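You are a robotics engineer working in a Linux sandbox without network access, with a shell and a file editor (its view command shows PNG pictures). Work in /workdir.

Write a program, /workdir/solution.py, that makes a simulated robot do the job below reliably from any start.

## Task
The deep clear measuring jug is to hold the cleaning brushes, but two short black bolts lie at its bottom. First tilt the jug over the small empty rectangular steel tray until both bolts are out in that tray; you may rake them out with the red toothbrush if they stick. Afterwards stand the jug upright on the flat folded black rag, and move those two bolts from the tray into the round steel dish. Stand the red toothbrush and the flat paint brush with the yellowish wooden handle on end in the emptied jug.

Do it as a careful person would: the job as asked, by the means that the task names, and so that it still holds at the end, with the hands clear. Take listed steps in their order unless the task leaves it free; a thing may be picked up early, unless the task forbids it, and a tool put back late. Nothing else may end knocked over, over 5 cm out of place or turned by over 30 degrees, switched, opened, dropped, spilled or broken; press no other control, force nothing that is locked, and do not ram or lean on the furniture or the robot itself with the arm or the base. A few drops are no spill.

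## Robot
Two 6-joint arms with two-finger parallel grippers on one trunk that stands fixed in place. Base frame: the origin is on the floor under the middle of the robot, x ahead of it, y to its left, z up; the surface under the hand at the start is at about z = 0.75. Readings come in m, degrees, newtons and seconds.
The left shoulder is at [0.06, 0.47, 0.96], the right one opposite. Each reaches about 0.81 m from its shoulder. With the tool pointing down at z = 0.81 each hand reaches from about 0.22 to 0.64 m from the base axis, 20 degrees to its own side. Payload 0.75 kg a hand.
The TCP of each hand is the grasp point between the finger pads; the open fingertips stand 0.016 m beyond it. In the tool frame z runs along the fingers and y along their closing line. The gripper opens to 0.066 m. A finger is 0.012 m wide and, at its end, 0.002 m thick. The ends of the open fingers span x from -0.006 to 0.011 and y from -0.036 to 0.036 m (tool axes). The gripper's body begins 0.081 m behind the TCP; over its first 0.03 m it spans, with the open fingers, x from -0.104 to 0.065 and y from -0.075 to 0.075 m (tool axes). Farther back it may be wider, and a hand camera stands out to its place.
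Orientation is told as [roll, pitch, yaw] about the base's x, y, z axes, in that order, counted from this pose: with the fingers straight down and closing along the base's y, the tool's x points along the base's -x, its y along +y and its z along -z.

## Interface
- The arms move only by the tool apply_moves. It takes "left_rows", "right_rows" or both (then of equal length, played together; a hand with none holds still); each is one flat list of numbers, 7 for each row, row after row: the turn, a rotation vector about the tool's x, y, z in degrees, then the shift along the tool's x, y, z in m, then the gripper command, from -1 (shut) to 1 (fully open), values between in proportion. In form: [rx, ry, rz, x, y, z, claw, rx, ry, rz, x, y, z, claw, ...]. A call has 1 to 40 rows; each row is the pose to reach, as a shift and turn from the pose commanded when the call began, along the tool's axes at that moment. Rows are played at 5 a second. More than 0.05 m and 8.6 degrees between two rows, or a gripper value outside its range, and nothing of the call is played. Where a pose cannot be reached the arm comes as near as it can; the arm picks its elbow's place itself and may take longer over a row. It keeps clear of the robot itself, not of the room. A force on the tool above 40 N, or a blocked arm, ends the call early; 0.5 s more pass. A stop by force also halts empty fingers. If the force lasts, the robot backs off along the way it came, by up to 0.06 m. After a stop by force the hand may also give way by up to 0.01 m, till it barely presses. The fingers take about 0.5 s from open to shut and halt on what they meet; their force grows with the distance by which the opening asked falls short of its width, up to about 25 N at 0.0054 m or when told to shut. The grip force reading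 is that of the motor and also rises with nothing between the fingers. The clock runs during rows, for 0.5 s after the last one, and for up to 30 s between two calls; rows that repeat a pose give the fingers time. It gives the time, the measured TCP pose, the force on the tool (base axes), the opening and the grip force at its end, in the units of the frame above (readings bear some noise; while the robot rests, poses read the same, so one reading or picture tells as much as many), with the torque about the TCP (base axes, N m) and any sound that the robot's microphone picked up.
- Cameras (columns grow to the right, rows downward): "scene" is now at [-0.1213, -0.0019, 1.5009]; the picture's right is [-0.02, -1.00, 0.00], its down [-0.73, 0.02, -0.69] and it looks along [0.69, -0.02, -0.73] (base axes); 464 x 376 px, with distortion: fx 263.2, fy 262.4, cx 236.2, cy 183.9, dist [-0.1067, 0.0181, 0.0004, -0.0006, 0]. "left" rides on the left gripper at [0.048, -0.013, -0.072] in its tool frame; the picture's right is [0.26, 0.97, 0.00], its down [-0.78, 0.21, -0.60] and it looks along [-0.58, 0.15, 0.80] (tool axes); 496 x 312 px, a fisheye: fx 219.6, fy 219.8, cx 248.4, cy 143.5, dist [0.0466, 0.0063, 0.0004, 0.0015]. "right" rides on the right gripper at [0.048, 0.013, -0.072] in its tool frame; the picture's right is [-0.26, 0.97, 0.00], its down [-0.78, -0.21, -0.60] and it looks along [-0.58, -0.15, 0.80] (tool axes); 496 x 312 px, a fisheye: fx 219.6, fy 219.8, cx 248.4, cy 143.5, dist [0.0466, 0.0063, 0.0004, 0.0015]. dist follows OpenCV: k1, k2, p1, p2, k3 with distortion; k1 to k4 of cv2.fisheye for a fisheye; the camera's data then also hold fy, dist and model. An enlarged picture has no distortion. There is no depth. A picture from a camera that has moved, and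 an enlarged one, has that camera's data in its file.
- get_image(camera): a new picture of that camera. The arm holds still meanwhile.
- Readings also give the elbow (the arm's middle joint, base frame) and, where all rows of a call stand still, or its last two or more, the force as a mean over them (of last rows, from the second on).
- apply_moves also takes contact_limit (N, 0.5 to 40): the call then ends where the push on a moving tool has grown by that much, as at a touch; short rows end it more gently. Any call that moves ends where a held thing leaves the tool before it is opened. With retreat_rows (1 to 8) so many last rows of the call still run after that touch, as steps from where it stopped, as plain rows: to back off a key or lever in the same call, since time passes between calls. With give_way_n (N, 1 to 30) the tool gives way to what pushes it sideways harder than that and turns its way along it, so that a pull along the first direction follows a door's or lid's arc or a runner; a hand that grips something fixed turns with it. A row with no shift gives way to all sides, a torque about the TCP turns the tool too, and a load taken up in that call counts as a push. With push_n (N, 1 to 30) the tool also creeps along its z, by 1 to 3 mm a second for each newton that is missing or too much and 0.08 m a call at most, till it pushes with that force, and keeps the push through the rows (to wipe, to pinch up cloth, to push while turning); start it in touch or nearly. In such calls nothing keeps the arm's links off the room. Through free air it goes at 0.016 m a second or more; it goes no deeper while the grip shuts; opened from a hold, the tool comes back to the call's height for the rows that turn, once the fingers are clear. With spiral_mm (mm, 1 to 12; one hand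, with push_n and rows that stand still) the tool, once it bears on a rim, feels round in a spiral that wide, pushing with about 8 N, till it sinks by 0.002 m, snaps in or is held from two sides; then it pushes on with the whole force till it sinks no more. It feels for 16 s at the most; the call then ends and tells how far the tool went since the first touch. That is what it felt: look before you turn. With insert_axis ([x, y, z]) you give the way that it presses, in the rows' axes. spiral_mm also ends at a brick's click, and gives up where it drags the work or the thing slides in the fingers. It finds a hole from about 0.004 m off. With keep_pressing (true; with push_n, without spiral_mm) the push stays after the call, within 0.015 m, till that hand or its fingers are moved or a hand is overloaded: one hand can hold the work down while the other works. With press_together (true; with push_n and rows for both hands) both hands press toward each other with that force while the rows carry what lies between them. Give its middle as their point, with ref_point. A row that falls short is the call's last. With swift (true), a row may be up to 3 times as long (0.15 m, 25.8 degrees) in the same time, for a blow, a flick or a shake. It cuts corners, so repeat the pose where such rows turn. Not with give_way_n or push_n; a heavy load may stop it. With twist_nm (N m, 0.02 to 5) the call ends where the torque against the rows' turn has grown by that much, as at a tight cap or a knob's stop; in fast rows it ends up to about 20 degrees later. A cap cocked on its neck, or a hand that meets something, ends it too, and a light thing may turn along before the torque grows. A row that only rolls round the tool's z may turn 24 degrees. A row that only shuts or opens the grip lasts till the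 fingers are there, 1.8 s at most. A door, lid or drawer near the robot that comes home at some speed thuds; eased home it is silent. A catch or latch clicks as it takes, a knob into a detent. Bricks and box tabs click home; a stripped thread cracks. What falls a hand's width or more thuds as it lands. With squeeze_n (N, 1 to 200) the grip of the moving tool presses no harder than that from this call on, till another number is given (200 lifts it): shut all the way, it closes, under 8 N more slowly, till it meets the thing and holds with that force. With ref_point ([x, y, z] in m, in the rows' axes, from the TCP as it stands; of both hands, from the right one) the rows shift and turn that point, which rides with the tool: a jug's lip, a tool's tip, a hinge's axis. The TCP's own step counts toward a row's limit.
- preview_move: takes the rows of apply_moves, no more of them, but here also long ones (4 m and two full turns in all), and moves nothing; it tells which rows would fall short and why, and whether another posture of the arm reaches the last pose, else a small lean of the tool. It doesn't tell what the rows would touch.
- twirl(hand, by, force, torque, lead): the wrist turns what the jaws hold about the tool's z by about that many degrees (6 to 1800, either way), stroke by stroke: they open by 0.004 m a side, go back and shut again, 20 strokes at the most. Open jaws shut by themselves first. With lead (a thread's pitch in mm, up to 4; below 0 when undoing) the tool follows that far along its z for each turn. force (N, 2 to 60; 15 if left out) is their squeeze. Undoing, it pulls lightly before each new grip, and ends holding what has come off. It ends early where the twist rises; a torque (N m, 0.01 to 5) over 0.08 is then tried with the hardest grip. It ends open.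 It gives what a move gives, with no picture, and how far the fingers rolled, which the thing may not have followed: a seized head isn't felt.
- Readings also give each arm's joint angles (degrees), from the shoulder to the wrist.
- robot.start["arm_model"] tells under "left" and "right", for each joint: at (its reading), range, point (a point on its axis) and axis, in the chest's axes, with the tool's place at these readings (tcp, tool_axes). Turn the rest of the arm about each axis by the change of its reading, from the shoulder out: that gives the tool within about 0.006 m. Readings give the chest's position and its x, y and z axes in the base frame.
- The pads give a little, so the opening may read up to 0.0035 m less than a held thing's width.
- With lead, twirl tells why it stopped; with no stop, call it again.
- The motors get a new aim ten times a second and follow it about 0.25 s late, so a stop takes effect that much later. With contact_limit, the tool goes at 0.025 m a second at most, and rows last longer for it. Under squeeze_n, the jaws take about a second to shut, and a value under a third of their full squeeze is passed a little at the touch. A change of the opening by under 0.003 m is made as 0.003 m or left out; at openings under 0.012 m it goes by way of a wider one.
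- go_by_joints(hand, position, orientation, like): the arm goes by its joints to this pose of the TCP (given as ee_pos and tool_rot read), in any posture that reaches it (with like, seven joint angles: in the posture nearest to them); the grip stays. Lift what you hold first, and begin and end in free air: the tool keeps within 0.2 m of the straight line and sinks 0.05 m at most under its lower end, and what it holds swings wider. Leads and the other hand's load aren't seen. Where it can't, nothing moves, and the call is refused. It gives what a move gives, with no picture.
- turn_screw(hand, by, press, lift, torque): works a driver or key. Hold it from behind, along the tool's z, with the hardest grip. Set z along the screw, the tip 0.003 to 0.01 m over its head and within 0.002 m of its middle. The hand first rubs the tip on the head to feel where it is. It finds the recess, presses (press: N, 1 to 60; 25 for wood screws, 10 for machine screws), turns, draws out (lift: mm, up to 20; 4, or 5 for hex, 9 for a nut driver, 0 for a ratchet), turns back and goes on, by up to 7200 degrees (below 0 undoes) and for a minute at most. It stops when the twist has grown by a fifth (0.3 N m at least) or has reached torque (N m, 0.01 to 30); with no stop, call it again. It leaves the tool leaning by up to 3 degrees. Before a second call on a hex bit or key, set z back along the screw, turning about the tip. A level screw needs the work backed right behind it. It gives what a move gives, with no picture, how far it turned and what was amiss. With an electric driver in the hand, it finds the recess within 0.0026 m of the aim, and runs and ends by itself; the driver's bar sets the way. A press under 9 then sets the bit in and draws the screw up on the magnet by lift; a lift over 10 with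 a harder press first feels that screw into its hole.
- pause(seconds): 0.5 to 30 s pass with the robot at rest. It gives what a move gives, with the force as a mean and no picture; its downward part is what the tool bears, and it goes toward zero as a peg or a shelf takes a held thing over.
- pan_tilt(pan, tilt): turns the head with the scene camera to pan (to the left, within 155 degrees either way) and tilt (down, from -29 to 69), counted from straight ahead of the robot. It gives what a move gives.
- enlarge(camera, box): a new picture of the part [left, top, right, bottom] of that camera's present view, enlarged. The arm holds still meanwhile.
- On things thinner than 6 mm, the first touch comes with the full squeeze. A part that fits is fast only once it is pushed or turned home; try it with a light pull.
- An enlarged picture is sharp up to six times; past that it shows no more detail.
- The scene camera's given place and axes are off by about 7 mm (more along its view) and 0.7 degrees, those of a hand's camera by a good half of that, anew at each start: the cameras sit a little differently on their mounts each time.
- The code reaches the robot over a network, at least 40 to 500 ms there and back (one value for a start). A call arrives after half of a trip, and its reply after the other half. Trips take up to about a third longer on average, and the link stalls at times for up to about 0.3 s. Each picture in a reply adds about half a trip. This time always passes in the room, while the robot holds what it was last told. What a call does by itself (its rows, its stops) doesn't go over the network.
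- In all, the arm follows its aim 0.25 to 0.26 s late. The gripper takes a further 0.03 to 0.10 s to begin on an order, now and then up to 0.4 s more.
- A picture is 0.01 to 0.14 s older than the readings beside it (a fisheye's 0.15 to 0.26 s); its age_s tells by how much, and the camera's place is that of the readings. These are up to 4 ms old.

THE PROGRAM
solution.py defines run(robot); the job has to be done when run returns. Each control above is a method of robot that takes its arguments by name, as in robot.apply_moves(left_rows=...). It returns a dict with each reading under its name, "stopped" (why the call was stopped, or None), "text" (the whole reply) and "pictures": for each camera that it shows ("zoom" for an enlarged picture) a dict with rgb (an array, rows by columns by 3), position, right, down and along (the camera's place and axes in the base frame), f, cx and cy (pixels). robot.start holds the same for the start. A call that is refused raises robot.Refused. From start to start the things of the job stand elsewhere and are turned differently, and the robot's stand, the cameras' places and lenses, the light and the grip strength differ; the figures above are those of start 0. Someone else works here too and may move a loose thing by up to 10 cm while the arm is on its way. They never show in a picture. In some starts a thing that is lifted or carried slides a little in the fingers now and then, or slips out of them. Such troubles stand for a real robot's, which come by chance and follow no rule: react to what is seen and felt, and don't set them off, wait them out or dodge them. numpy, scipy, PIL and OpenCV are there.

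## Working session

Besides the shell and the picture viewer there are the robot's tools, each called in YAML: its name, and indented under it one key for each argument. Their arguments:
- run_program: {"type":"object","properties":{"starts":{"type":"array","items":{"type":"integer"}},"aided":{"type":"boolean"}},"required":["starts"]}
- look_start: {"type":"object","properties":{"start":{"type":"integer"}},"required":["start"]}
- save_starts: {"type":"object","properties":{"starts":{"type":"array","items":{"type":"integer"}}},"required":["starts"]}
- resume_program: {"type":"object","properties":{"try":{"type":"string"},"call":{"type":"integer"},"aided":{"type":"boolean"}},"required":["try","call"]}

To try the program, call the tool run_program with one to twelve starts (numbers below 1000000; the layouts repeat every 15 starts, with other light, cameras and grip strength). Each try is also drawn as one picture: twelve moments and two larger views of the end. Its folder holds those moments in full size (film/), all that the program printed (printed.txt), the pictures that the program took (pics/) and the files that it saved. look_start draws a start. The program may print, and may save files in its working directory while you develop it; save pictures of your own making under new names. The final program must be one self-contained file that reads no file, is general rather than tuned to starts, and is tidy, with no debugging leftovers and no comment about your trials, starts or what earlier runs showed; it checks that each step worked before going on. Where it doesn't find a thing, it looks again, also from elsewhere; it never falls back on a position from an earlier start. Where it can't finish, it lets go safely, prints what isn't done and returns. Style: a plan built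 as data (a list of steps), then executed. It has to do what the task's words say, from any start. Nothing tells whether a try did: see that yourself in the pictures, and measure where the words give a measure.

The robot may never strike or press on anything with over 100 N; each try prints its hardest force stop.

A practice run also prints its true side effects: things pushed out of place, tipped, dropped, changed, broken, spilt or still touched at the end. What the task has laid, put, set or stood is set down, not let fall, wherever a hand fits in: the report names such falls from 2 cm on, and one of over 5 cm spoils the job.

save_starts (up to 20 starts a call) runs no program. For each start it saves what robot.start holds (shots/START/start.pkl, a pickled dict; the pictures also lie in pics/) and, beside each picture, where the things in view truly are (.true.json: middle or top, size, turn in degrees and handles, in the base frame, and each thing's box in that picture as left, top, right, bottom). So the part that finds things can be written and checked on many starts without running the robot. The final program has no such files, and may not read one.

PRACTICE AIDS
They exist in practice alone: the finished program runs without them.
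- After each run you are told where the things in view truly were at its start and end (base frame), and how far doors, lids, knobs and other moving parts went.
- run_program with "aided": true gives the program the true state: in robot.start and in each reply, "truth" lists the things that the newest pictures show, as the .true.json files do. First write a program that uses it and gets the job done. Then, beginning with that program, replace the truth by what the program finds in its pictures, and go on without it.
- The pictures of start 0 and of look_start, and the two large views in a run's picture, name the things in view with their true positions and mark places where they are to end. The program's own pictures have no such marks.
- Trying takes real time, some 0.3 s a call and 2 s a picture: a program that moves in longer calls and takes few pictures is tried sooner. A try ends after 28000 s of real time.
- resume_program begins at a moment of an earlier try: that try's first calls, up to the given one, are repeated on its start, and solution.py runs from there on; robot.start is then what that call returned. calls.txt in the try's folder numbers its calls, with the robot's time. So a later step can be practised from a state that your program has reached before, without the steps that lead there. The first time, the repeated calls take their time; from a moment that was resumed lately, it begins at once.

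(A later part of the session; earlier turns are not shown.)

```bash
cd /workdir && cat src/30_arm.py src/50_rig.py
```

```text
# ---------------------------------------------------------------- arms

JOINTS = [0, 1, 3, 4, 5, 6]                 # the readings that belong to real joints
FULL_OPENING = 0.066
CRUISE = TABLE + 0.19                       # above this height a hand clears all things
SAG = 0.007                                 # the tool hangs about this far under its order


class Linkage:
    """Kinematics of one arm: a waist, two links in a plane and a ball wrist."""

    def __init__(self, model, chest):
        point = np.array(model["point"], float)
        self.sense = float(np.sign(model["axis"][0][2]))
        self.shoulder = np.array(chest) + point[1]
        upper = point[3] - point[1]
        self.upper = np.linalg.norm(upper)
        self.fore = np.linalg.norm(point[5] - point[3])
        self.hand = np.linalg.norm(np.array(model["tcp"]) - point[5])
        outward = upper @ heading(self.sense * model["at"][0])
        self.kink = math.degrees(math.atan2(outward, upper[2])) - model["at"][1]
        self.low, self.high = np.array(model["range"], float)[JOINTS].T

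    def joints_at(self, q):
        """Elbow, wrist and the pose of the tool."""
        plane = about_z(self.sense * q[0])
        elbow = self.shoulder + self.upper * (plane @ about_y(q[1] + self.kink))[:, 2]
        fore = plane @ about_y(q[1] + q[2])
        wrist = elbow + self.fore * fore[:, 2]
        R = fore @ about_z(self.sense * q[3]) @ about_y(q[4]) @ about_z(self.sense * q[5])
        return elbow, wrist, Pose(wrist + self.hand * R[:, 2], R)

    def forward(self, q):
        return self.joints_at(q)[2]

    def place_wrist(self, wrist):
        """The first three joints; out of reach, the elbow is straight."""
        x, y, z = (wrist - self.shoulder).T
        cosine = (x * x + y * y + z * z - self.upper ** 2 - self.fore ** 2) / (2 * self.upper * self.fore)
        bend = np.arccos(np.clip(cosine, -1, 1))
        lift = np.arctan2(np.hypot(x, y), z) - np.arctan2(self.fore * np.sin(bend), self.upper + self.fore * np.cos(bend))
        return np.degrees([self.sense * np.arctan2(y, x), lift, bend]).T + [0, -self.kink, self.kink]

    def inverse(self, pose):
        """Joint angles with the wrist bent downward."""
        axes = pose.R.reshape(-1, 3, 3)
        q = self.place_wrist(pose.p.reshape(-1, 3) - self.hand * axes[..., 2])
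        fore = Rotation.from_euler("ZY", np.c_[self.sense * q[:, 0], q[:, 1] + q[:, 2]], degrees=True).as_matrix()
        M = np.swapaxes(fore, 1, 2) @ axes
        wrist = np.degrees([self.sense * np.arctan2(M[:, 1, 2], M[:, 0, 2]), np.arccos(np.clip(M[:, 2, 2], -1, 1)),
                            self.sense * np.arctan2(M[:, 2, 1], -M[:, 2, 0])])
        return np.c_[q, wrist.T].reshape(*pose.p.shape[:-1], 6)


class Arm:
    """Moves one arm in calibrated coordinates and keeps track of what it was told."""

    def __init__(self, rig, name):
        self.rig, self.name = rig, name
        self.links = Linkage(rig.reading["arm_model"][name], rig.reading["chest position"])
        self.errors = np.zeros(15)          # joint zeros, base place, camera place, camera turn
        self.told = self.read_pose
        self.claw = 1.0

    @property
    def read_pose(self):
        reading = self.rig.reading
        R = Rotation.from_euler("xyz", reading[self.name + "_tool_rot"], degrees=True).as_matrix()
        return Pose(reading[self.name + "_ee_pos"], R @ aim(0))

    @property
    def angles(self):
        return np.array(self.rig.reading[self.name + "_joint angles"], float)[JOINTS]

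    @property
    def opening(self):
        return self.rig.reading[self.name + "_gripper_width"]

    @property
    def pose(self):
        return self.corrected(self.angles, self.read_pose, self.errors)

    def corrected(self, angles, read, errors):
        """Where the tool really is at these readings."""
        change = self.links.forward(angles + errors[:6]) @ self.links.forward(angles).inverse()
        return (change @ read).shifted(errors[6:9] * 1e-3)

    def camera_pose(self, angles, read, given, errors):
        """Where the hand camera really is, from the pose given with its picture."""
        mount = read.inverse() @ given
        mount = Pose(mount.p + errors[9:12] * 1e-3, turn(errors[12:15]) @ mount.R)
        return self.corrected(angles, read, errors) @ mount

    def solve(self, pose):
        """Joint readings at which the tool really has this pose."""
        return self.links.inverse(pose.shifted(-self.errors[6:9] * 1e-3)) - self.errors[:6]

    def slack(self, chains):
        """Degrees left to a joint's limit or to a straight joint along chains of poses; below zero if out of reach."""
        q, links = self.solve(chains), self.links
        left = np.minimum(q - links.low, links.high - q)
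        left[..., 2] = np.minimum(left[..., 2], 2 * (q[..., 2] - links.kink - 14))
        left[..., 4] = np.minimum(left[..., 4], q[..., 4] - 15)
        jumps = np.abs(np.diff(q, axis=-2)).max((-1, -2), initial=0)
        return np.where(jumps > 60, -90.0, left.min((-1, -2)))

    def angles_for(self, pose):
        q = self.solve(pose)
        if q[2] + self.errors[2] < self.links.kink + 3:
            raise Trouble(f"the {self.name} hand cannot reach {pose.p.round(2)}")
        return q

    def forearm(self, pose):
        """Points on the middle line of the forearm with the tool at this pose."""
        elbow, wrist, _ = self.links.joints_at(self.links.inverse(pose))
        return np.linspace(wrist, elbow, 12)

    def play(self, orders, **options):
        """Sends poses as rows. Raises Trouble if the robot stops on the way."""
        for first in range(0, len(orders), 40):
            part = orders[first:first + 40]
            back = self.told.inverse()
            rows = [[*turn_vector((back @ o).R), *(back @ o).p, self.claw] for o in part]
            reply = self.rig.call("apply_moves", **{self.name + "_rows": np.ravel(rows).tolist()}, **options)
            self.told = part[-1]
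            if reply["stopped"] or self.told.gap(self.read_pose)[0] > 0.04:
                self.told = self.read_pose
                raise Trouble(f"the {self.name} arm was stopped: {reply['stopped']}")

    def run_through(self, orders, speed, spin):
        """Plays a chain of poses at so many m and degrees a row, with a soft start and end."""
        chain = [self.told, *orders]
        gaps = np.array([a.gap(b) for a, b in zip(chain, chain[1:])])
        marks = np.r_[0.0, np.cumsum(np.maximum(gaps[:, 0] / speed, gaps[:, 1] / spin) + 1e-6)]
        count = int(marks[-1] + 2) if marks[-1] > 1 else 1
        steps = np.minimum(1.0, 0.5 * np.minimum(np.arange(count) + 1, count - np.arange(count)))
        rows = []
        for mark in np.cumsum(steps) * marks[-1] / steps.sum():
            k = min(np.searchsorted(marks, mark), len(chain) - 1)
            rows.append(chain[k - 1].toward(chain[k], (mark - marks[k - 1]) / (marks[k] - marks[k - 1])))
        self.play(rows + rows[-1:])

    def follow(self, poses, speed=0.03, spin=7.0):
        steps = in_steps([self.pose, *poses])[1:]
        self.run_through([self.links.forward(self.angles_for(pose)).raised(SAG) for pose in steps], speed, spin)

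    def nudge(self, target, speed=0.01):
        """Adds what the tool still lacks to the order, so that the joints' lag is kept."""
        now = self.pose
        self.run_through([Pose(self.told.p + target.p - now.p, target.R @ now.R.T @ self.told.R)], speed, 5.0)

    def settle(self, target, within=0.0015, tries=4):
        """Nudges the tool until it rests at the target."""
        for _ in range(tries):
            distance, angle = self.pose.gap(target)
            if distance < within and angle < 1.2:
                break
            self.nudge(target)

    def lifted(self, pose, floor, outline):
        """The pose raised until the outline is over the floor, and drawn in as far as reach demands."""
        pose = pose.raised(max(0.0, floor - pose(outline)[:, 2].min()))
        way = pose.p - self.links.hand * pose.R[:, 2] - self.links.shoulder - self.errors[6:9] * 1e-3
        room = math.sqrt(max((0.99 * (self.links.upper + self.links.fore)) ** 2 - way[2] ** 2, 0.0))
        return pose.shifted(min(0.0, room - math.hypot(*way[:2])) * heading(bearing(way)))

    def route(self, target, floor, outline):
        """Poses that lead up over the floor, across by turning each wrist joint evenly, and down to the target."""
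        links, ends = self.links, [self.lifted(pose, floor, outline) for pose in (self.pose, target)]
        start, end = (self.angles_for(pose) for pose in ends)
        first, last = links.joints_at(start)[1], links.joints_at(end)[1]
        across = []
        for share in np.linspace(0, 1, 25):
            wrist, q = first + share * (last - first), start + share * (end - start)
            for _ in range(4):
                q[:3] = links.place_wrist(wrist)
                pose = links.forward(q + self.errors[:6]).shifted(self.errors[6:9] * 1e-3)
                wrist = wrist + UP * max(0.0, floor - pose(outline)[:, 2].min())
            across.append(pose)
        return [*across, target]

    def travel(self, target):
        """Takes the empty hand to the target, over all things."""
        self.follow(self.route(target, CRUISE, hand_outline(self.opening)), 0.045, 8.0)

    def set_opening(self, width):
        self.claw = float(np.clip(2 * width / FULL_OPENING - 1, -1, 1))
        self.play([self.told] * 3)


# ---------------------------------------------------------------- the robot as a whole

JOINT_BOX = 0.04 * np.array(list(itertools.product((-1, 1), repeat=3)))


class Rig:
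    """Both arms and the three cameras, in one calibrated frame."""

    def __init__(self, robot):
        self.robot = robot
        self.reading = dict(robot.start)
        self.arms = {name: Arm(self, name) for name in HANDS}
        self.head_error = np.zeros(6)
        self.wide = {name: View(robot.start["pictures"][name]) for name in ("scene", *HANDS)}
        self.mounts = {name: self.arms[name].read_pose.inverse() @ self.wide[name].pose for name in HANDS}

    def call(self, control, **arguments):
        try:
            reply = getattr(self.robot, control)(**arguments)
        except self.robot.Refused as refusal:
            raise Trouble(f"{control} was refused: {refusal}") from refusal
        self.reading.update(reply)
        return reply

    def picture(self, camera, box=None):
        if box is None:
            return self.call("get_image", camera=camera)["pictures"][camera]
        return self.call("enlarge", camera=camera, box=box)["pictures"]["zoom"]

    def eye(self, camera, given=None):
        """The calibrated pose of a camera."""
        if camera == "scene":
            return adjusted(given or self.wide[camera].pose, self.head_error)
        arm = self.arms[camera]
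        return arm.camera_pose(arm.angles, arm.read_pose, arm.read_pose @ self.mounts[camera], arm.errors)

    def look(self, camera, points=None):
        """A calibrated view: the whole picture, or an enlargement that holds the points."""
        box = None
        if points is not None:
            box = View(self.wide[camera].picture, self.eye(camera)).box(points)
        if box and camera != "scene" and max(box[2] - box[0], box[3] - box[1]) > 220:
            box = None
        view = View(self.picture(camera, box), self.eye(camera))
        for arm in self.arms.values():
            parts = [arm.pose(part) for part in hand_parts(arm.opening)]
            if camera == "scene":
                joints = [arm.links.shoulder, *arm.links.joints_at(arm.angles)[:2]]
                parts += [np.r_[a + JOINT_BOX, b + JOINT_BOX] for a, b in zip(joints, joints[1:])]
            for part in parts if camera == "scene" else parts[:2] * (camera == arm.name):
                view.hide(part)
        return view

    def park(self, name):
        """Takes an empty hand to its own side, out of the head camera's way."""
        arm = self.arms[name]
        rest = Pose(arm.links.shoulder + [0.2, -0.16 * arm.links.sense, 0.14], aim(-35 * arm.links.sense))
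        if arm.pose.gap(rest)[0] > 0.03:
            arm.travel(rest)

    def survey(self):
        """Enlarged head views that together cover the bench."""
        x0, x1, y0, y1 = BENCH
        xs, ys = (x0, 0.5, x1), np.linspace(y0, y1, 4)
        return [self.look("scene", [[x, y, TABLE] for x in xs[i:i + 2] for y in ys[j:j + 2]])
                for i in range(2) for j in range(3)]

    def calibration_shots(self, name, stations):
        arm, shots = self.arms[name], []
        sense = arm.links.sense
        for x, y, z, azimuth, lean in stations:
            arm.travel(Pose([x, y * sense, z], aim(azimuth * sense, lean)))
            self.call("pause", seconds=0.5)
            shots.append(Shot(arm, arm.angles, arm.read_pose, View(self.picture(name))))
        self.park(name)
        return shots

    def calibrate(self):
        """Measures the errors of arms and cameras. Returns the survey in the calibrated frame."""
        self.call("pan_tilt", pan=0.0, tilt=55.0)
        for name in HANDS:
            self.park(name)
        self.wide["scene"] = View(self.picture("scene"))
        views, shots = self.survey(), []
        for stations in CALIBRATION_STATIONS:
            for name in HANDS:
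                shots += self.calibration_shots(name, stations)
            shifts = {name: find_camera_shift([s for s in shots if s.arm.name == name], arm.opening)
                      for name, arm in self.arms.items()}
            head_error, errors, support = calibrate(views, shots, shifts)
            if all(sum(n >= 30 for n, s in zip(support, shots) if s.arm.name == name) >= 3 for name in HANDS):
                self.head_error = head_error
                for name, arm in self.arms.items():
                    arm.errors = errors[name]
                return [View(view.picture, self.eye("scene")) for view in views]
        raise Trouble("the hand cameras do not recognise the bench")


# x, y, z, azimuth and lean of the right hand; mirrored for the left. The second set is a reserve.
CALIBRATION_STATIONS = (
    ((0.52, -0.30, 0.97, 30, 5), (0.42, -0.20, 0.97, 100, 10), (0.30, -0.05, 0.97, 20, 0),
     (0.36, -0.12, 0.98, 170, -15), (0.33, -0.22, 0.97, 60, -20)),
    ((0.45, -0.10, 0.98, 40, 0), (0.55, -0.40, 0.98, 70, 0), (0.30, -0.15, 0.97, 0, 0),
     (0.40, -0.25, 0.98, 130, 0)))
```

```bash
cd /workdir && cat src/60_planning.py
```

```text
# ---------------------------------------------------------------- grasps and ways

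Grasp = namedtuple("Grasp", "pose opening cost")            # the tool's pose in the thing's own axes
Hold = namedtuple("Hold", "arm name grasp")
Ways = namedtuple("Ways", "poses cost")                     # for each way, a thing's poses from the approach to the aim
HOVER = 0.045                               # a hand looks once more from this far over its aim
TIGHT, ROOMY = 0.003, 0.010                 # the least clearance, and the one beyond which more is of no use


def fingertips_at(point, axes):
    return Pose(point - axes @ TIP, axes)


def resting_grasp(x, axes, opening, cost):
    """A grasp of a flat thing at x along it, with the fingers down on what it lies on."""
    pose = fingertips_at([x, 0.0, 0.0], axes)
    return Grasp(pose.raised(-pose(np.concatenate(hand_parts(opening)[:2]))[:, 2].min()), opening, cost)


def jug_grasps():
    """Pinches of the wall: the jug hangs upright from them, and the wall's curve keeps it from turning."""
    for round_by, way, lean, roll in itertools.product((0, -30, 30), (1, -1), (45, 25), (180, 0)):
        axes = turn([-3.4, 0, 0]) @ aim(90 - 90 * way, lean, roll)
        pinch = fingertips_at([way * lean * 0.00045, 0.055, JUG_HEIGHT - 0.030], axes)
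        cost = 0.2 * (roll == 0) + 0.2 * (lean < 45) + abs(round_by) / 100
        for side in (0, 180):
            yield Grasp(lying(0, 0, side + round_by, 0) @ pinch, 0.038, cost)


def brush_grasps(name):
    """Grasps near the end of the handle and, only to shift a brush, nearer to its middle."""
    for lean, sideways in itertools.product((40, 47, 30), (0, -10, 10)):
        cost = abs(lean - 40) / 50 + abs(sideways) / 15
        yield resting_grasp(BRUSHES[name][0] + 0.021, turn([sideways, 0, 0]) @ aim(0, lean), 0.032, cost)
    for x, lean, sideways, roll in itertools.product((-0.04, -0.015), (0, -20, 20), (0, -10, 10), (0, 180)):
        yield resting_grasp(x, turn([sideways, 0, 0]) @ aim(0, lean, roll), 0.03, 2 + abs(sideways) / 15)


def bolt_grasps():
    for askew, opening, cost in ((0, 0.028, 0), (0, 0.02, 0.3), (25, 0.028, 0.5), (-25, 0.028, 0.5), (90, 0.036, 0.8)):
        for lean, roll in itertools.product((0, -20, 20, -35, 35), (0, 180)):
            yield resting_grasp(0.0, aim(askew, lean, roll), opening, cost + abs(lean) / 60)


GRASPS = {"jug": list(jug_grasps()), "bolt": list(bolt_grasps()), **{name: list(brush_grasps(name)) for name in BRUSHES}}


def from_above(aims, height=HOVER):
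    """Ways straight down to aims, given as pairs of a pose and a cost."""
    poses, costs = zip(*aims)
    lifts = stacked([lying(0, 0, 0, z) for z in np.linspace(height, 0, int(height / 0.03) + 2)])
    return Ways(lifts @ stacked(poses)[:, None], np.array(costs))


def pouring_ways(tray, most):
    """Ways to tip the jug over its spout by so many degrees, the lip low over the tray."""
    def tipped(azimuth, tilt):
        axes = about_z(azimuth) @ about_y(tilt)
        height = np.interp(tilt, (0, 25, 60, 90, 110), (0.205, 0.18, 0.12, 0.05, 0.03))
        return Pose(tray.p - 0.03 * heading(azimuth) + height * UP - axes @ JUG_LIP, axes)

    azimuths = np.arange(0, 360, 10)
    return Ways(stacked([stacked([tipped(a, tilt) for tilt in np.linspace(0, most, 11)]) for a in azimuths]),
                0.3 * np.abs(np.sin(np.radians(azimuths - tray.yaw))))


def rag_ways(rag):
    """Ways to stand the jug on the middle of the rag's wide part."""
    return from_above((lying(*rag(RAG_MIDDLE)[:2], yaw, TABLE + FLOORS["rag"][1]), 0) for yaw in range(0, 360, 10))


def basin_ways(basin):
    """Ways to bring a bolt down to the floor of the dish or the tray; the higher ones are a last resort."""
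    spots = [*ring(0.018, 8), (0.0, 0.0)]
    return from_above(((Pose(basin.p + [*spot, gap], about_z(yaw) @ about_y(pitch)), cost + abs(pitch) / 200 - 10 * spot[0])
                       for gap, cost in ((0.009, 0.0), (0.015, 0.3), (0.035, 2.0)) for spot in spots
                       for yaw, pitch in itertools.product(range(0, 360, 20), range(-54, 55, 6))), 0.05)


def standing(name, foot, toward, lean, facing):
    """The pose of a brush on its bristles, leaning toward one azimuth and with its upper side to another."""
    axes = turn(lean * heading(toward + 90)) @ about_z(facing) @ about_y(90)
    return Pose(foot - axes @ [BRUSHES[name][1], 0.0, 0.0045], axes)


def jug_ways(jug, name):
    """Ways to lower a brush into the jug until its bristles nearly touch the floor."""
    def aims():
        for gap, facing, turned in itertools.product((0.003, 0.012), range(0, 360, 15), range(0, 360, 45)):
            for lean, shift, cost in ((9, 0.019, 0.0), (12, 0.008, 0.3), (0, 0.02, 0.3)):
                foot = jug.p + (JUG_FLOOR + gap) * UP + shift * heading(facing + turned)
                yield standing(name, foot, facing + turned, lean, facing), cost + 40 * gap

    return from_above(aims(), JUG_HEIGHT + 0.02)


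def spare_ways(name, home, room):
    """Ways to set a thing aside on the bare strip of the bench from the jug's first place to the front."""
    spots = [lying(home[0] - back, home[1] + aside, yaw) for back in (0.0, 0.05, 0.1) for aside in (0.0, -0.05, 0.05)
             for yaw in range(0, 360, 20)]
    return from_above((spot, 1 - room.clearance(spot(SOLIDS[name][::5]), 0.04) / 0.04) for spot in spots)


def bare(hold):
    return hand_outline(hold.grasp.opening)


def carried(hold):
    """The hand and what it holds, in tool axes."""
    load = SOLIDS[hold.name]
    return np.r_[bare(hold), hold.grasp.pose.inverse()(load[::len(load) // 600 + 1])]


def comfort(arm, chains):
    """Up to one for chains of tool poses that keep the joints off their limits."""
    slack = arm.slack(chains)
    return np.where(slack > 4, np.minimum(slack, 20) / 20, -np.inf)


def freedom(arm, poses, outline, room, wanted):
    """Up to one for a chain of tool poses with room all round; minus infinity if it is less than wanted."""
    clear = ROOMY
    for pose in poses[::-1]:
        clear = min(clear, room.clearance(pose(outline), ROOMY), pose(HAND_CORNERS)[:, 2].min() - TABLE - 0.006)
        if clear < max(TIGHT, wanted * ROOMY):
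            return -np.inf
    forearms = np.r_[arm.forearm(poses[0]), arm.forearm(poses[-1])]
    return clear / ROOMY if room.clearance(forearms, 0.06) > 0.045 else -np.inf


def best_way(holds, ways, room, least=-np.inf, shape=carried):
    """The way that suits all the holds best, and its merit; None if no way has more merit than the least."""
    chains, chosen = [ways.poses @ hold.grasp.pose for hold in holds], None
    hopes = sum(comfort(hold.arm, chain) + 1 for hold, chain in zip(holds, chains)) - ways.cost
    outlines = [shape(hold) for hold in holds] if hopes.max() > least else []
    for k in np.argsort(-hopes):
        merit = hopes[k]
        if merit <= least + 0.02:
            break
        for hold, chain, outline in zip(holds, chains, outlines):
            if merit > least:
                merit += freedom(hold.arm, chain[k], outline, room, least - merit + 1) - 1
        if merit > least:
            least, chosen = merit, ways.poses[k]
    return chosen, least


def rated_holds(arms, name, ways, room, least=-np.inf, shape=carried):
    """The holds with which a thing can go one of the ways, each after its merit, the best one first."""
    rated = []
    for arm, grasp in itertools.product(arms, GRASPS[name]):
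        hold = Hold(arm, name, grasp)
        way, merit = best_way([hold], ways, room, least + grasp.cost, shape)
        if way is not None:
            rated.append((merit - grasp.cost, hold))
    return sorted(rated, key=lambda pair: -pair[0])


def best_hold(starts, ways, room, least):
    """Of rated holds, the one that best goes one of the ways, or None."""
    chosen = None
    for merit, hold in starts:
        way, finish = best_way([hold], ways, room, least - merit)
        if way is not None:
            least, chosen = merit + finish, hold
    return chosen


def best_detour(starts, finishes, spare, room):
    """Of rated holds, one with which to set a thing aside so that another can finish, and the way; or None."""
    least, chosen = -np.inf, None
    for (merit, hold), (finish, second) in itertools.product(starts[:8], finishes[:8]):
        way, between = best_way([hold, second], spare, room, max(least - merit - finish, 2.0))
        if way is not None:
            least, chosen = merit + between + finish, (hold, way)
    return chosen
```

```bash
cd /workdir && cat src/70_job.py src/80_plan.py; cat dev/dbg.py; cat build.sh
```

```text
# ---------------------------------------------------------------- skills

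LOW = TABLE + 0.075                         # a load is carried at this height where nothing tall is near
STRAY = 0.12                                # a thing is sought this far round its last place
THINGS = ("tray", "dish", "rag", "jug", *BRUSHES)


def surroundings(points, margin):
    """The corners of a box round the points, wider by the margin."""
    low, high = points.min(0) - [margin, margin, 0], points.max(0) + [margin, margin, 0]
    return np.array(list(itertools.product(*zip(low, high))))


class Job:
    """What is known of the bench, and what the robot can do on it."""

    def __init__(self, robot):
        self.rig = Rig(robot)
        self.arms = list(self.rig.arms.values())
        self.things = {}                    # the last known pose of each thing
        self.bolts = {}                     # the bolts last seen in each place
        self.stood = set()                  # the brushes that stand in the jug
        self.hold = None
        self.home = None                    # where the jug was found
        self.first_sight = None
        self.pours = 0

    # ---- seeing

    def views_of(self, points, arm=None):
        return [self.rig.look(camera, points) for camera in ["scene"] + ([arm.name] if arm else [])]

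    def rest_height(self, name, point):
        for below in ("tray", "dish", "rag"):
            if below != name and below in self.things and rests_on(below, self.things[below], point):
                return TABLE + FLOORS[below][1]
        return TABLE

    def spot(self, views, name, grid, z=TABLE):
        """Seeks a thing in the views and notes its pose. Tells whether it was found."""
        pose, score = search(views, name, grid, z)[0]
        height = self.rest_height(name, pose.p)
        if height != z:
            pose, score = search(views, name, Grid.around(pose.p, 0.015, grid.step), height, count=1)[0]
        if score >= KINDS[name].enough:
            self.things[name] = pose
        return score >= KINDS[name].enough

    def sight(self, name, arm=None):
        """Finds a thing again near its last place."""
        last = self.things[name]
        views = self.views_of(surroundings(last(SOLIDS[name]), 0.06), arm)
        if not self.spot(views, name, Grid.around(last.p, STRAY, KINDS[name].step), last.p[2]):
            raise Trouble(f"the {name} is no longer seen in its place")
        return views

    def peek(self, point, side=0):
        """Holds a hand camera over a point, from one of several sides, and returns that arm."""
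        options = []
        for arm, azimuth, lean, back in itertools.product(self.arms, range(0, 360, 20), (0, 20, 40), (0.0, 0.06, 0.12)):
            axes = aim(azimuth, lean)
            pose = Pose(at_height(point, CRUISE + 0.04) - back * heading(azimuth + 90 * side), axes)
            facing = unit(point - pose.p) @ (pose @ self.rig.mounts[arm.name]).R[:, 2]
            options.append((facing + 0.3 * comfort(arm, stacked([pose])), arm, pose))
        _, arm, pose = max(options, key=lambda option: option[0])
        self.use(arm)
        arm.travel(pose)
        return arm

    def seek(self, name, overview):
        """Finds a thing anywhere on the bench: in the head's overview, else with the hand cameras."""
        grid = Grid(BENCH, KINDS[name].step)
        if self.spot([overview], name, grid):
            return
        for x, y in itertools.product((0.3, 0.55), (-0.1, -0.35, 0.2)):
            point = np.array([x, y, TABLE])
            if self.spot([self.rig.look(self.peek(point).name)], name, Grid.around(point, 0.18, grid.step)):
                return
        raise Trouble(f"the {name} cannot be found")

    def take_stock(self, views):
        overview = mosaic(views)
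        for name in THINGS:
            last = self.things.get(name)
            if name not in self.stood and not (last and self.spot([overview], name, Grid.around(last.p, STRAY, KINDS[name].step))):
                self.seek(name, overview)
        return overview

    def count_bolts(self, place, arm=None):
        """Looks for bolts on the floor of the jug, the tray or the dish."""
        self.sight(place, arm)
        pose, (outline, floor) = self.things[place], FLOORS[place]
        corners = pose(np.c_[np.array(outline) * 1e-3, np.zeros(len(outline))])
        views = self.views_of(surroundings(corners, 0.015), arm)
        grid = Grid.around(pose.p, np.abs(corners - pose.p).max(), KINDS["bolt"].step)
        self.bolts[place] = find_bolts(views, grid, pose.p[2] + floor, rests_on(place, pose, grid.points(0)))[:2]
        return len(self.bolts[place])

    def sight_bolt(self, arm):
        """Finds the bolt that is to be taken again, keeping the sense of its axis."""
        last = self.things["bolt"]
        views = self.views_of(surroundings(last.p[None], 0.05), arm)
        found = find_bolts(views, Grid.around(last.p, 0.02, KINDS["bolt"].step), last.p[2], True)
        if not found:
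            raise Trouble("the bolt is no longer seen in its place")
        pose = min(found, key=lambda bolt: span(bolt.p, last.p))
        self.things["bolt"] = pose @ lying(0, 0, 180 * (pose.gap(last)[1] > 90), 0)

    def room(self, without):
        others = [(name, pose) for name, pose in self.things.items() if name != without]
        return Room(others + [("bolt", pose) for poses in self.bolts.values() for pose in poses])

    # ---- handling

    def use(self, arm=None):
        """Parks the arms, except for the one that is to work."""
        for other in self.arms:
            if other is not arm:
                self.rig.park(other.name)

    def holding(self):
        return self.hold is not None and self.hold.arm.opening > 0.0015

    def check_hold(self):
        """Makes sure that the thing is in the fingers, and notes how it sits there."""
        arm, name, grasp = self.hold
        if not self.holding():
            raise Trouble(f"the {name} is not in the fingers")
        if name == "bolt":
            return
        inverse, kind = grasp.pose.inverse(), KINDS[name]
        views = self.views_of(surroundings((arm.pose @ inverse)(SOLIDS[name]), 0.02), arm)
        model = kind.probes._replace(points=inverse(kind.probes.points))
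        seat, score = refine(views, model, arm.pose, (0.005, 0.001, 0.005), (1.5, 8, 1.5), TIP, 4000)
        if score >= kind.enough:
            self.hold = Hold(arm, name, grasp._replace(pose=grasp.pose @ seat.inverse() @ arm.pose))

    def lift_off(self):
        """Lifts what was grasped; first a little to the side if it lies under or against something."""
        arm, outline, room = self.hold.arm, carried(self.hold), self.room(self.hold.name)
        start = arm.pose.raised(0.005)

        def clearance(aside):
            return min(room.clearance(start.shifted(aside + h * UP)(outline), 0.005) for h in (0, 0.012, 0.024, 0.036))

        aside = max([np.zeros(3)] + [0.015 * heading(azimuth) for azimuth in range(0, 360, 30)], key=clearance)
        if aside.any():
            arm.settle(start.shifted(aside), 0.003, 2)
        arm.follow([start.shifted(aside).raised(HOVER)], 0.015)

    def take(self, hold):
        arm, name, grasp = hold
        planned = self.things[name]
        self.use(arm)
        arm.set_opening(grasp.opening)
        arm.travel((planned @ grasp.pose).raised(HOVER))
        self.sight_bolt(arm) if name == "bolt" else self.sight(name, arm)
        distance, angle = planned.gap(self.things[name])
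        if distance > 0.01 or angle > 15:
            raise Trouble(f"the {name} has moved")
        target = self.things[name] @ grasp.pose
        arm.settle(target.raised(HOVER - 0.005), 0.003)
        arm.settle(target.raised(0.012))
        arm.settle(target.raised(-0.001), tries=2)
        arm.set_opening(0.0)
        self.hold = Hold(arm, name, grasp._replace(pose=self.things[name].inverse() @ arm.pose))
        if not self.holding():
            raise Trouble(f"the fingers missed the {name}")
        self.lift_off()
        self.check_hold()

    def carry(self, target):
        """Takes the laden hand to the target, low unless the jug is in the way."""
        arm, outline = self.hold.arm, carried(self.hold)
        route = arm.route(target, LOW, outline)
        tall = Room([(name, self.things[name]) for name in ("jug", *self.stood) if self.hold.name != "jug"])
        if any(tall.clearance(np.r_[pose(outline), arm.forearm(pose)], 0.06) < 0.05 for pose in route):
            route = arm.route(target, CRUISE, outline)
        arm.follow(route)

    def bring(self, ways_of, goal=None):
        """Carries the held thing to the start of the best way, looks again and returns the tool's poses on it."""
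        for trip in range(5):
            arm, name, grasp = self.hold
            ways = ways_of()
            turns = Rotation.from_matrix((ways.poses[:, 0] @ grasp.pose).R @ arm.pose.R.T).magnitude()
            moves = np.linalg.norm((ways.poses[:, 0] @ grasp.pose).p - arm.pose.p, axis=1)
            ways = ways._replace(cost=ways.cost + (0.1 * turns if trip == 0 else turns + 5 * moves))
            way = best_way([self.hold], ways, self.room(name))[0]
            if way is None:
                raise Trouble(f"the hand finds no way with the {name}")
            poses = way @ grasp.pose
            distance, angle = arm.pose.gap(poses[0])
            if trip > 0 and distance < 0.035 and angle < 20:
                return poses
            self.carry(poses[0])
            self.check_hold()
            if goal:
                self.sight(goal, arm)
        raise Trouble(f"the way with the {self.hold.name} keeps changing")

    def put(self, ways_of, goal=None):
        """Sets the held thing down at the end of the best way, lets go and draws back."""
        poses = self.bring(ways_of, goal)
        arm, name, grasp = self.hold
        arm.settle(poses[0], 0.003)
        arm.settle(poses[-1].raised(0.012), 0.002)
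        arm.settle(poses[-1], tries=3)
        if not self.holding():
            raise Trouble(f"the {name} has slipped out")
        self.things[name] = arm.pose @ grasp.pose.inverse()
        self.hold = None
        arm.set_opening(grasp.opening)
        arm.nudge(poses[-1].raised(HOVER + 0.015))

    def spare(self, name):
        return spare_ways(name, self.home, self.room(name))

    def detour(self, starts, ways):
        """One of the rated holds, and the way to a spot from where the thing can go one of the ways; or None."""
        name = starts[0][1].name
        room = self.room(name)
        return best_detour(starts, rated_holds(self.arms, name, ways, room, 1.0), self.spare(name), room)

    def put_aside(self, way):
        name = self.hold.name
        self.put(lambda: from_above((way[-1] @ lying(0, 0, yaw, 0), abs(yaw) / 20) for yaw in (0, -10, 10, -20, 20)))
        self.things[name] = lying(*self.things[name].p[:2], self.things[name].yaw)

    def fetch(self, name, ways):
        """Takes a thing so that it can go one of the ways, if need be after moving it to a better place."""
        for may_shift in (True, False):
            room = self.room(name)
            starts = rated_holds(self.arms, name, from_above([(self.things[name], 0.0)]), room, shape=bare)
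            if not starts:
                raise Trouble(f"no hand can take the {name} where it lies")
            hold = best_hold(starts, ways, room, 2.2)
            detour = may_shift and not hold and self.detour(starts, ways)
            if not detour:
                break
            self.take(detour[0])
            self.put_aside(detour[1])
        hold = hold or best_hold(starts, ways, room, -1.0)
        if not hold:
            raise Trouble(f"no hand can take the {name} where it has to go")
        self.take(hold)

    def let_go(self):
        """Sets down what is still held, and takes both hands out of the way."""
        if self.holding():
            name = self.hold.name
            self.check_hold()
            self.put(lambda: basin_ways(self.things["tray"]) if name == "bolt" else self.spare(name))
        if self.hold:
            self.hold.arm.set_opening(self.hold.grasp.opening)
            self.hold = None
        self.use()

    def recover(self):
        self.let_go()
        self.things.pop("bolt", None)
        self.take_stock(self.rig.survey())

    # ---- the steps of the job

    def get_bearings(self):
        self.first_sight = self.take_stock(self.rig.calibrate())
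        self.home = self.things["jug"].p

    def has_bearings(self):
        return self.home is not None

    def pour(self):
        most = min(125 + 12 * self.pours, 150)

        def ways():
            return pouring_ways(self.things["tray"], most)

        self.bolts.pop("jug", None)
        self.fetch("jug", ways())
        poses, arm = self.bring(ways, "tray"), self.hold.arm
        steep = int(10 * 85 / most) + 1
        arm.follow(list(poses[:steep]), 0.025, 6.0)
        arm.follow(list(poses[steep:]), 0.012, 2.0)
        self.pours += 1
        arm.follow(list(poses[::-1].raised(0.02)), 0.025, 7.0)
        self.check_hold()
        detour = self.detour([(0.0, self.hold)], rag_ways(self.things["rag"]))
        if detour:
            self.put_aside(detour[1])
        self.let_go()

    def bolts_are_out(self):
        return self.pours > 0 and (self.count_bolts("tray") == 2 or self.count_bolts("tray", self.peek(self.things["tray"].p)) == 2)

    def stand_jug(self):
        def ways():
            return rag_ways(self.things["rag"])

        self.fetch("jug", ways())
        self.put(ways, "rag")

    def jug_is_on_rag(self):
        self.use()
        self.sight("rag")
        self.sight("jug")
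        return span(self.things["jug"].p, self.things["rag"](RAG_MIDDLE)) < 0.02

    def move_bolt(self):
        def ways():
            return basin_ways(self.things["dish"])

        if not self.bolts["tray"]:
            raise Trouble("no bolt is seen in the tray")
        self.things["bolt"] = self.bolts["tray"].pop(0)
        self.fetch("bolt", ways())
        self.put(ways, "dish")
        del self.things["bolt"]

    def bolts_are_in_dish(self, count):
        self.use()
        if self.count_bolts("tray") > 2 - count:
            return False
        return self.count_bolts("dish") >= count or self.count_bolts("dish", self.peek(self.things["dish"].p)) >= count

    def stand_brush(self, name):
        def ways():
            return jug_ways(self.things["jug"], name)

        self.use()
        self.sight(name)
        self.fetch(name, ways())
        self.put(ways, "jug")
        self.stood.add(name)

    def brush_stands(self, name):
        if name not in self.stood:
            return False
        self.use()
        self.sight("jug")
        jug = self.things["jug"]
        around = surroundings(jug(SOLIDS["jug"]) * [1, 1, 1], 0.02)
        for side in (None, 0, 1):
            camera = "scene" if side is None else self.peek(jug.p, side).name
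            pose, score = find_standing(self.rig.look(camera, around), name, jug)
            if score >= KINDS[name].enough:
                self.things[name] = pose
                return True
        self.stood.remove(name)
        raise Trouble(f"the {name} is not seen standing in the jug")


# ---------------------------------------------------------------- the plan

# what is to be achieved, the skill that does it, the check that it holds, and whether it must hold at the end
Step = namedtuple("Step", "words do done lasting")
PLAN = [
    Step("calibrate and find all things", Job.get_bearings, Job.has_bearings, False),
    Step("tilt the jug over the tray until both bolts lie in the tray", Job.pour, Job.bolts_are_out, False),
    Step("stand the jug upright on the rag", Job.stand_jug, Job.jug_is_on_rag, True),
    Step("move one bolt into the dish", Job.move_bolt, lambda job: job.bolts_are_in_dish(1), False),
    Step("move the other bolt into the dish", Job.move_bolt, lambda job: job.bolts_are_in_dish(2), True),
    *(Step(f"stand the {name} in the jug", functools.partial(Job.stand_brush, name=name),
           functools.partial(Job.brush_stands, name=name), True) for name in BRUSHES)]
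TRIES = 5


def achieve(job, step):
    """Works on a step until its check holds or the tries are spent."""
    troubled = False
    for tried in range(TRIES + 1):
        try:
            if troubled:
                job.recover()
            troubled = False
            if step.done(job):
                return True
            if tried < TRIES:
                step.do(job)
        except Trouble as trouble:
            print(f"While trying to {step.words}: {trouble}.")
            troubled = True
    return False


def run(robot):
    job = Job(robot)
    steps = PLAN + [step for step in PLAN if step.lasting]
    undone = list(itertools.dropwhile(lambda step: achieve(job, step), steps))
    try:
        job.let_go()
    except Trouble as trouble:
        print(f"The hands could not be cleared: {trouble}.")
    print("Not done: " + "; ".join(dict.fromkeys(step.words for step in undone)) if undone else "The job is done.")


# ---- development: tracing of the job
def _truth_in(names):
    T=next((e['truth'] for e in _LOG[::-1] if e['truth']),[])
    return [(t['name'][:7],t['centre'],t.get('yaw'),t.get('tilt')) for t in T if t['name'] in names]
def _P(p): return f"({p.p[0]:.3f},{p.p[1]:.3f},{p.p[2]:.3f} yaw {p.yaw:.0f} tilt {p.tilt:.0f})"
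def _wrap(name):
    f=getattr(Job,name)
    def g(self,*a,**k):
        old=_logged.tag; _logged.tag=name+''.join(' '+x for x in a if isinstance(x,str))+''.join(' '+x.name for x in a if isinstance(x,Hold))
        t=_time.process_time(); print(f'> {_logged.tag}')
        h0=self.hold
        try: r=f(self,*a,**k)
        finally: tag,_logged.tag=_logged.tag,old
        if name=='check_hold':
            d=h0.grasp.pose.inverse()@self.hold.grasp.pose
            print('   seat change mm',((d(TIP)-TIP)*1e3).round(1),'deg',turn_vector(d.R).round(1))
        if name in('count_bolts',): print('   bolts',a[0],[_P(b) for b in self.bolts[a[0]]])
        if _time.process_time()-t>8: print(f'< {tag} cpu {_time.process_time()-t:.0f}')
        return r
    setattr(Job,name,g)
for _n in 'sight peek seek take_stock count_bolts sight_bolt check_hold take bring put fetch let_go recover pour stand_jug move_bolt stand_brush brush_stands'.split(): _wrap(_n)
_search=search
def search(views,name,*a,**k):
    r=_search(views,name,*a,**k); print('   search',name,len(views),[(_P(p),round(s,2)) for p,s in r[:(6 if name=='bolt' else 1)] if name!='bolt' or s>0.3]); return r
_fs=find_standing
def find_standing(v,name,jug):
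    p,s=_fs(v,name,jug); print('   standing',name,round(s,2),'foot',((p([BRUSHES[name][1],0,0.0045])-jug.p)*1e3).round(),'lean',round(math.degrees(math.acos(-p.R[2,0]))),'toward',round(bearing(-p.R[:,0]))); return p,s
_refine=refine
def refine(views,model,pose,shift,swing,about=np.zeros(3),first=1000):
    r=_refine(views,model,pose,shift,swing,about,first)
    if first>1000: print('   seat score',round(r[1],2),'was',round(likeness(views,model,pose.p[None],pose.R[None])[0],2),'each',[round(likeness([v],model,r[0].p[None],r[0].R[None])[0],2) for v in views])
    return r
_look=Rig.look
def _look2(self,*a,**k):
    v=_look(self,*a,**k); _LOG[-1]['free']=np.packbits(v.free); 
    if _JOB: j=_JOB[0]; _LOG[-1]['things']={n:(p.p,p.R) for n,p in j.things.items()}; _LOG[-1]['hold']=j.hold and (j.hold.arm.name,j.hold.name,j.hold.grasp.pose.p,j.hold.grasp.pose.R,j.hold.arm.pose.p,j.hold.arm.pose.R)
    return v
Rig.look=_look2
_JOB=[]
_init=Job.__init__
def _init2(self,robot): _init(self,robot); _JOB[:]=[self]
Job.__init__=_init2
_run=run
def run(robot):
    import traceback
    try: _run(robot)
    except Exception: print(traceback.format_exc()); raise
    finally:
        print('END clock',_JOB[0].rig.reading['clock'],'calls',_logged.n,'pictures',len(_LOG),'cpu',round(_time.process_time())); _save()
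        _out.close(); _b.print(*[l for l in open('out.txt').read().split('\n') if l.startswith(('While','Not done','The ','END'))],sep='\n')
#!/bin/bash
# build.sh            -> final file;  build.sh extra.py ... -> with development hooks
cd /workdir
if [ $# -eq 0 ]; then cat src/*.py > solution.py; else cat src/*.py dev/hook.py "$@" > solution.py; fi
cat src/*.py > dev/sol.py
python3 -m py_compile solution.py
```

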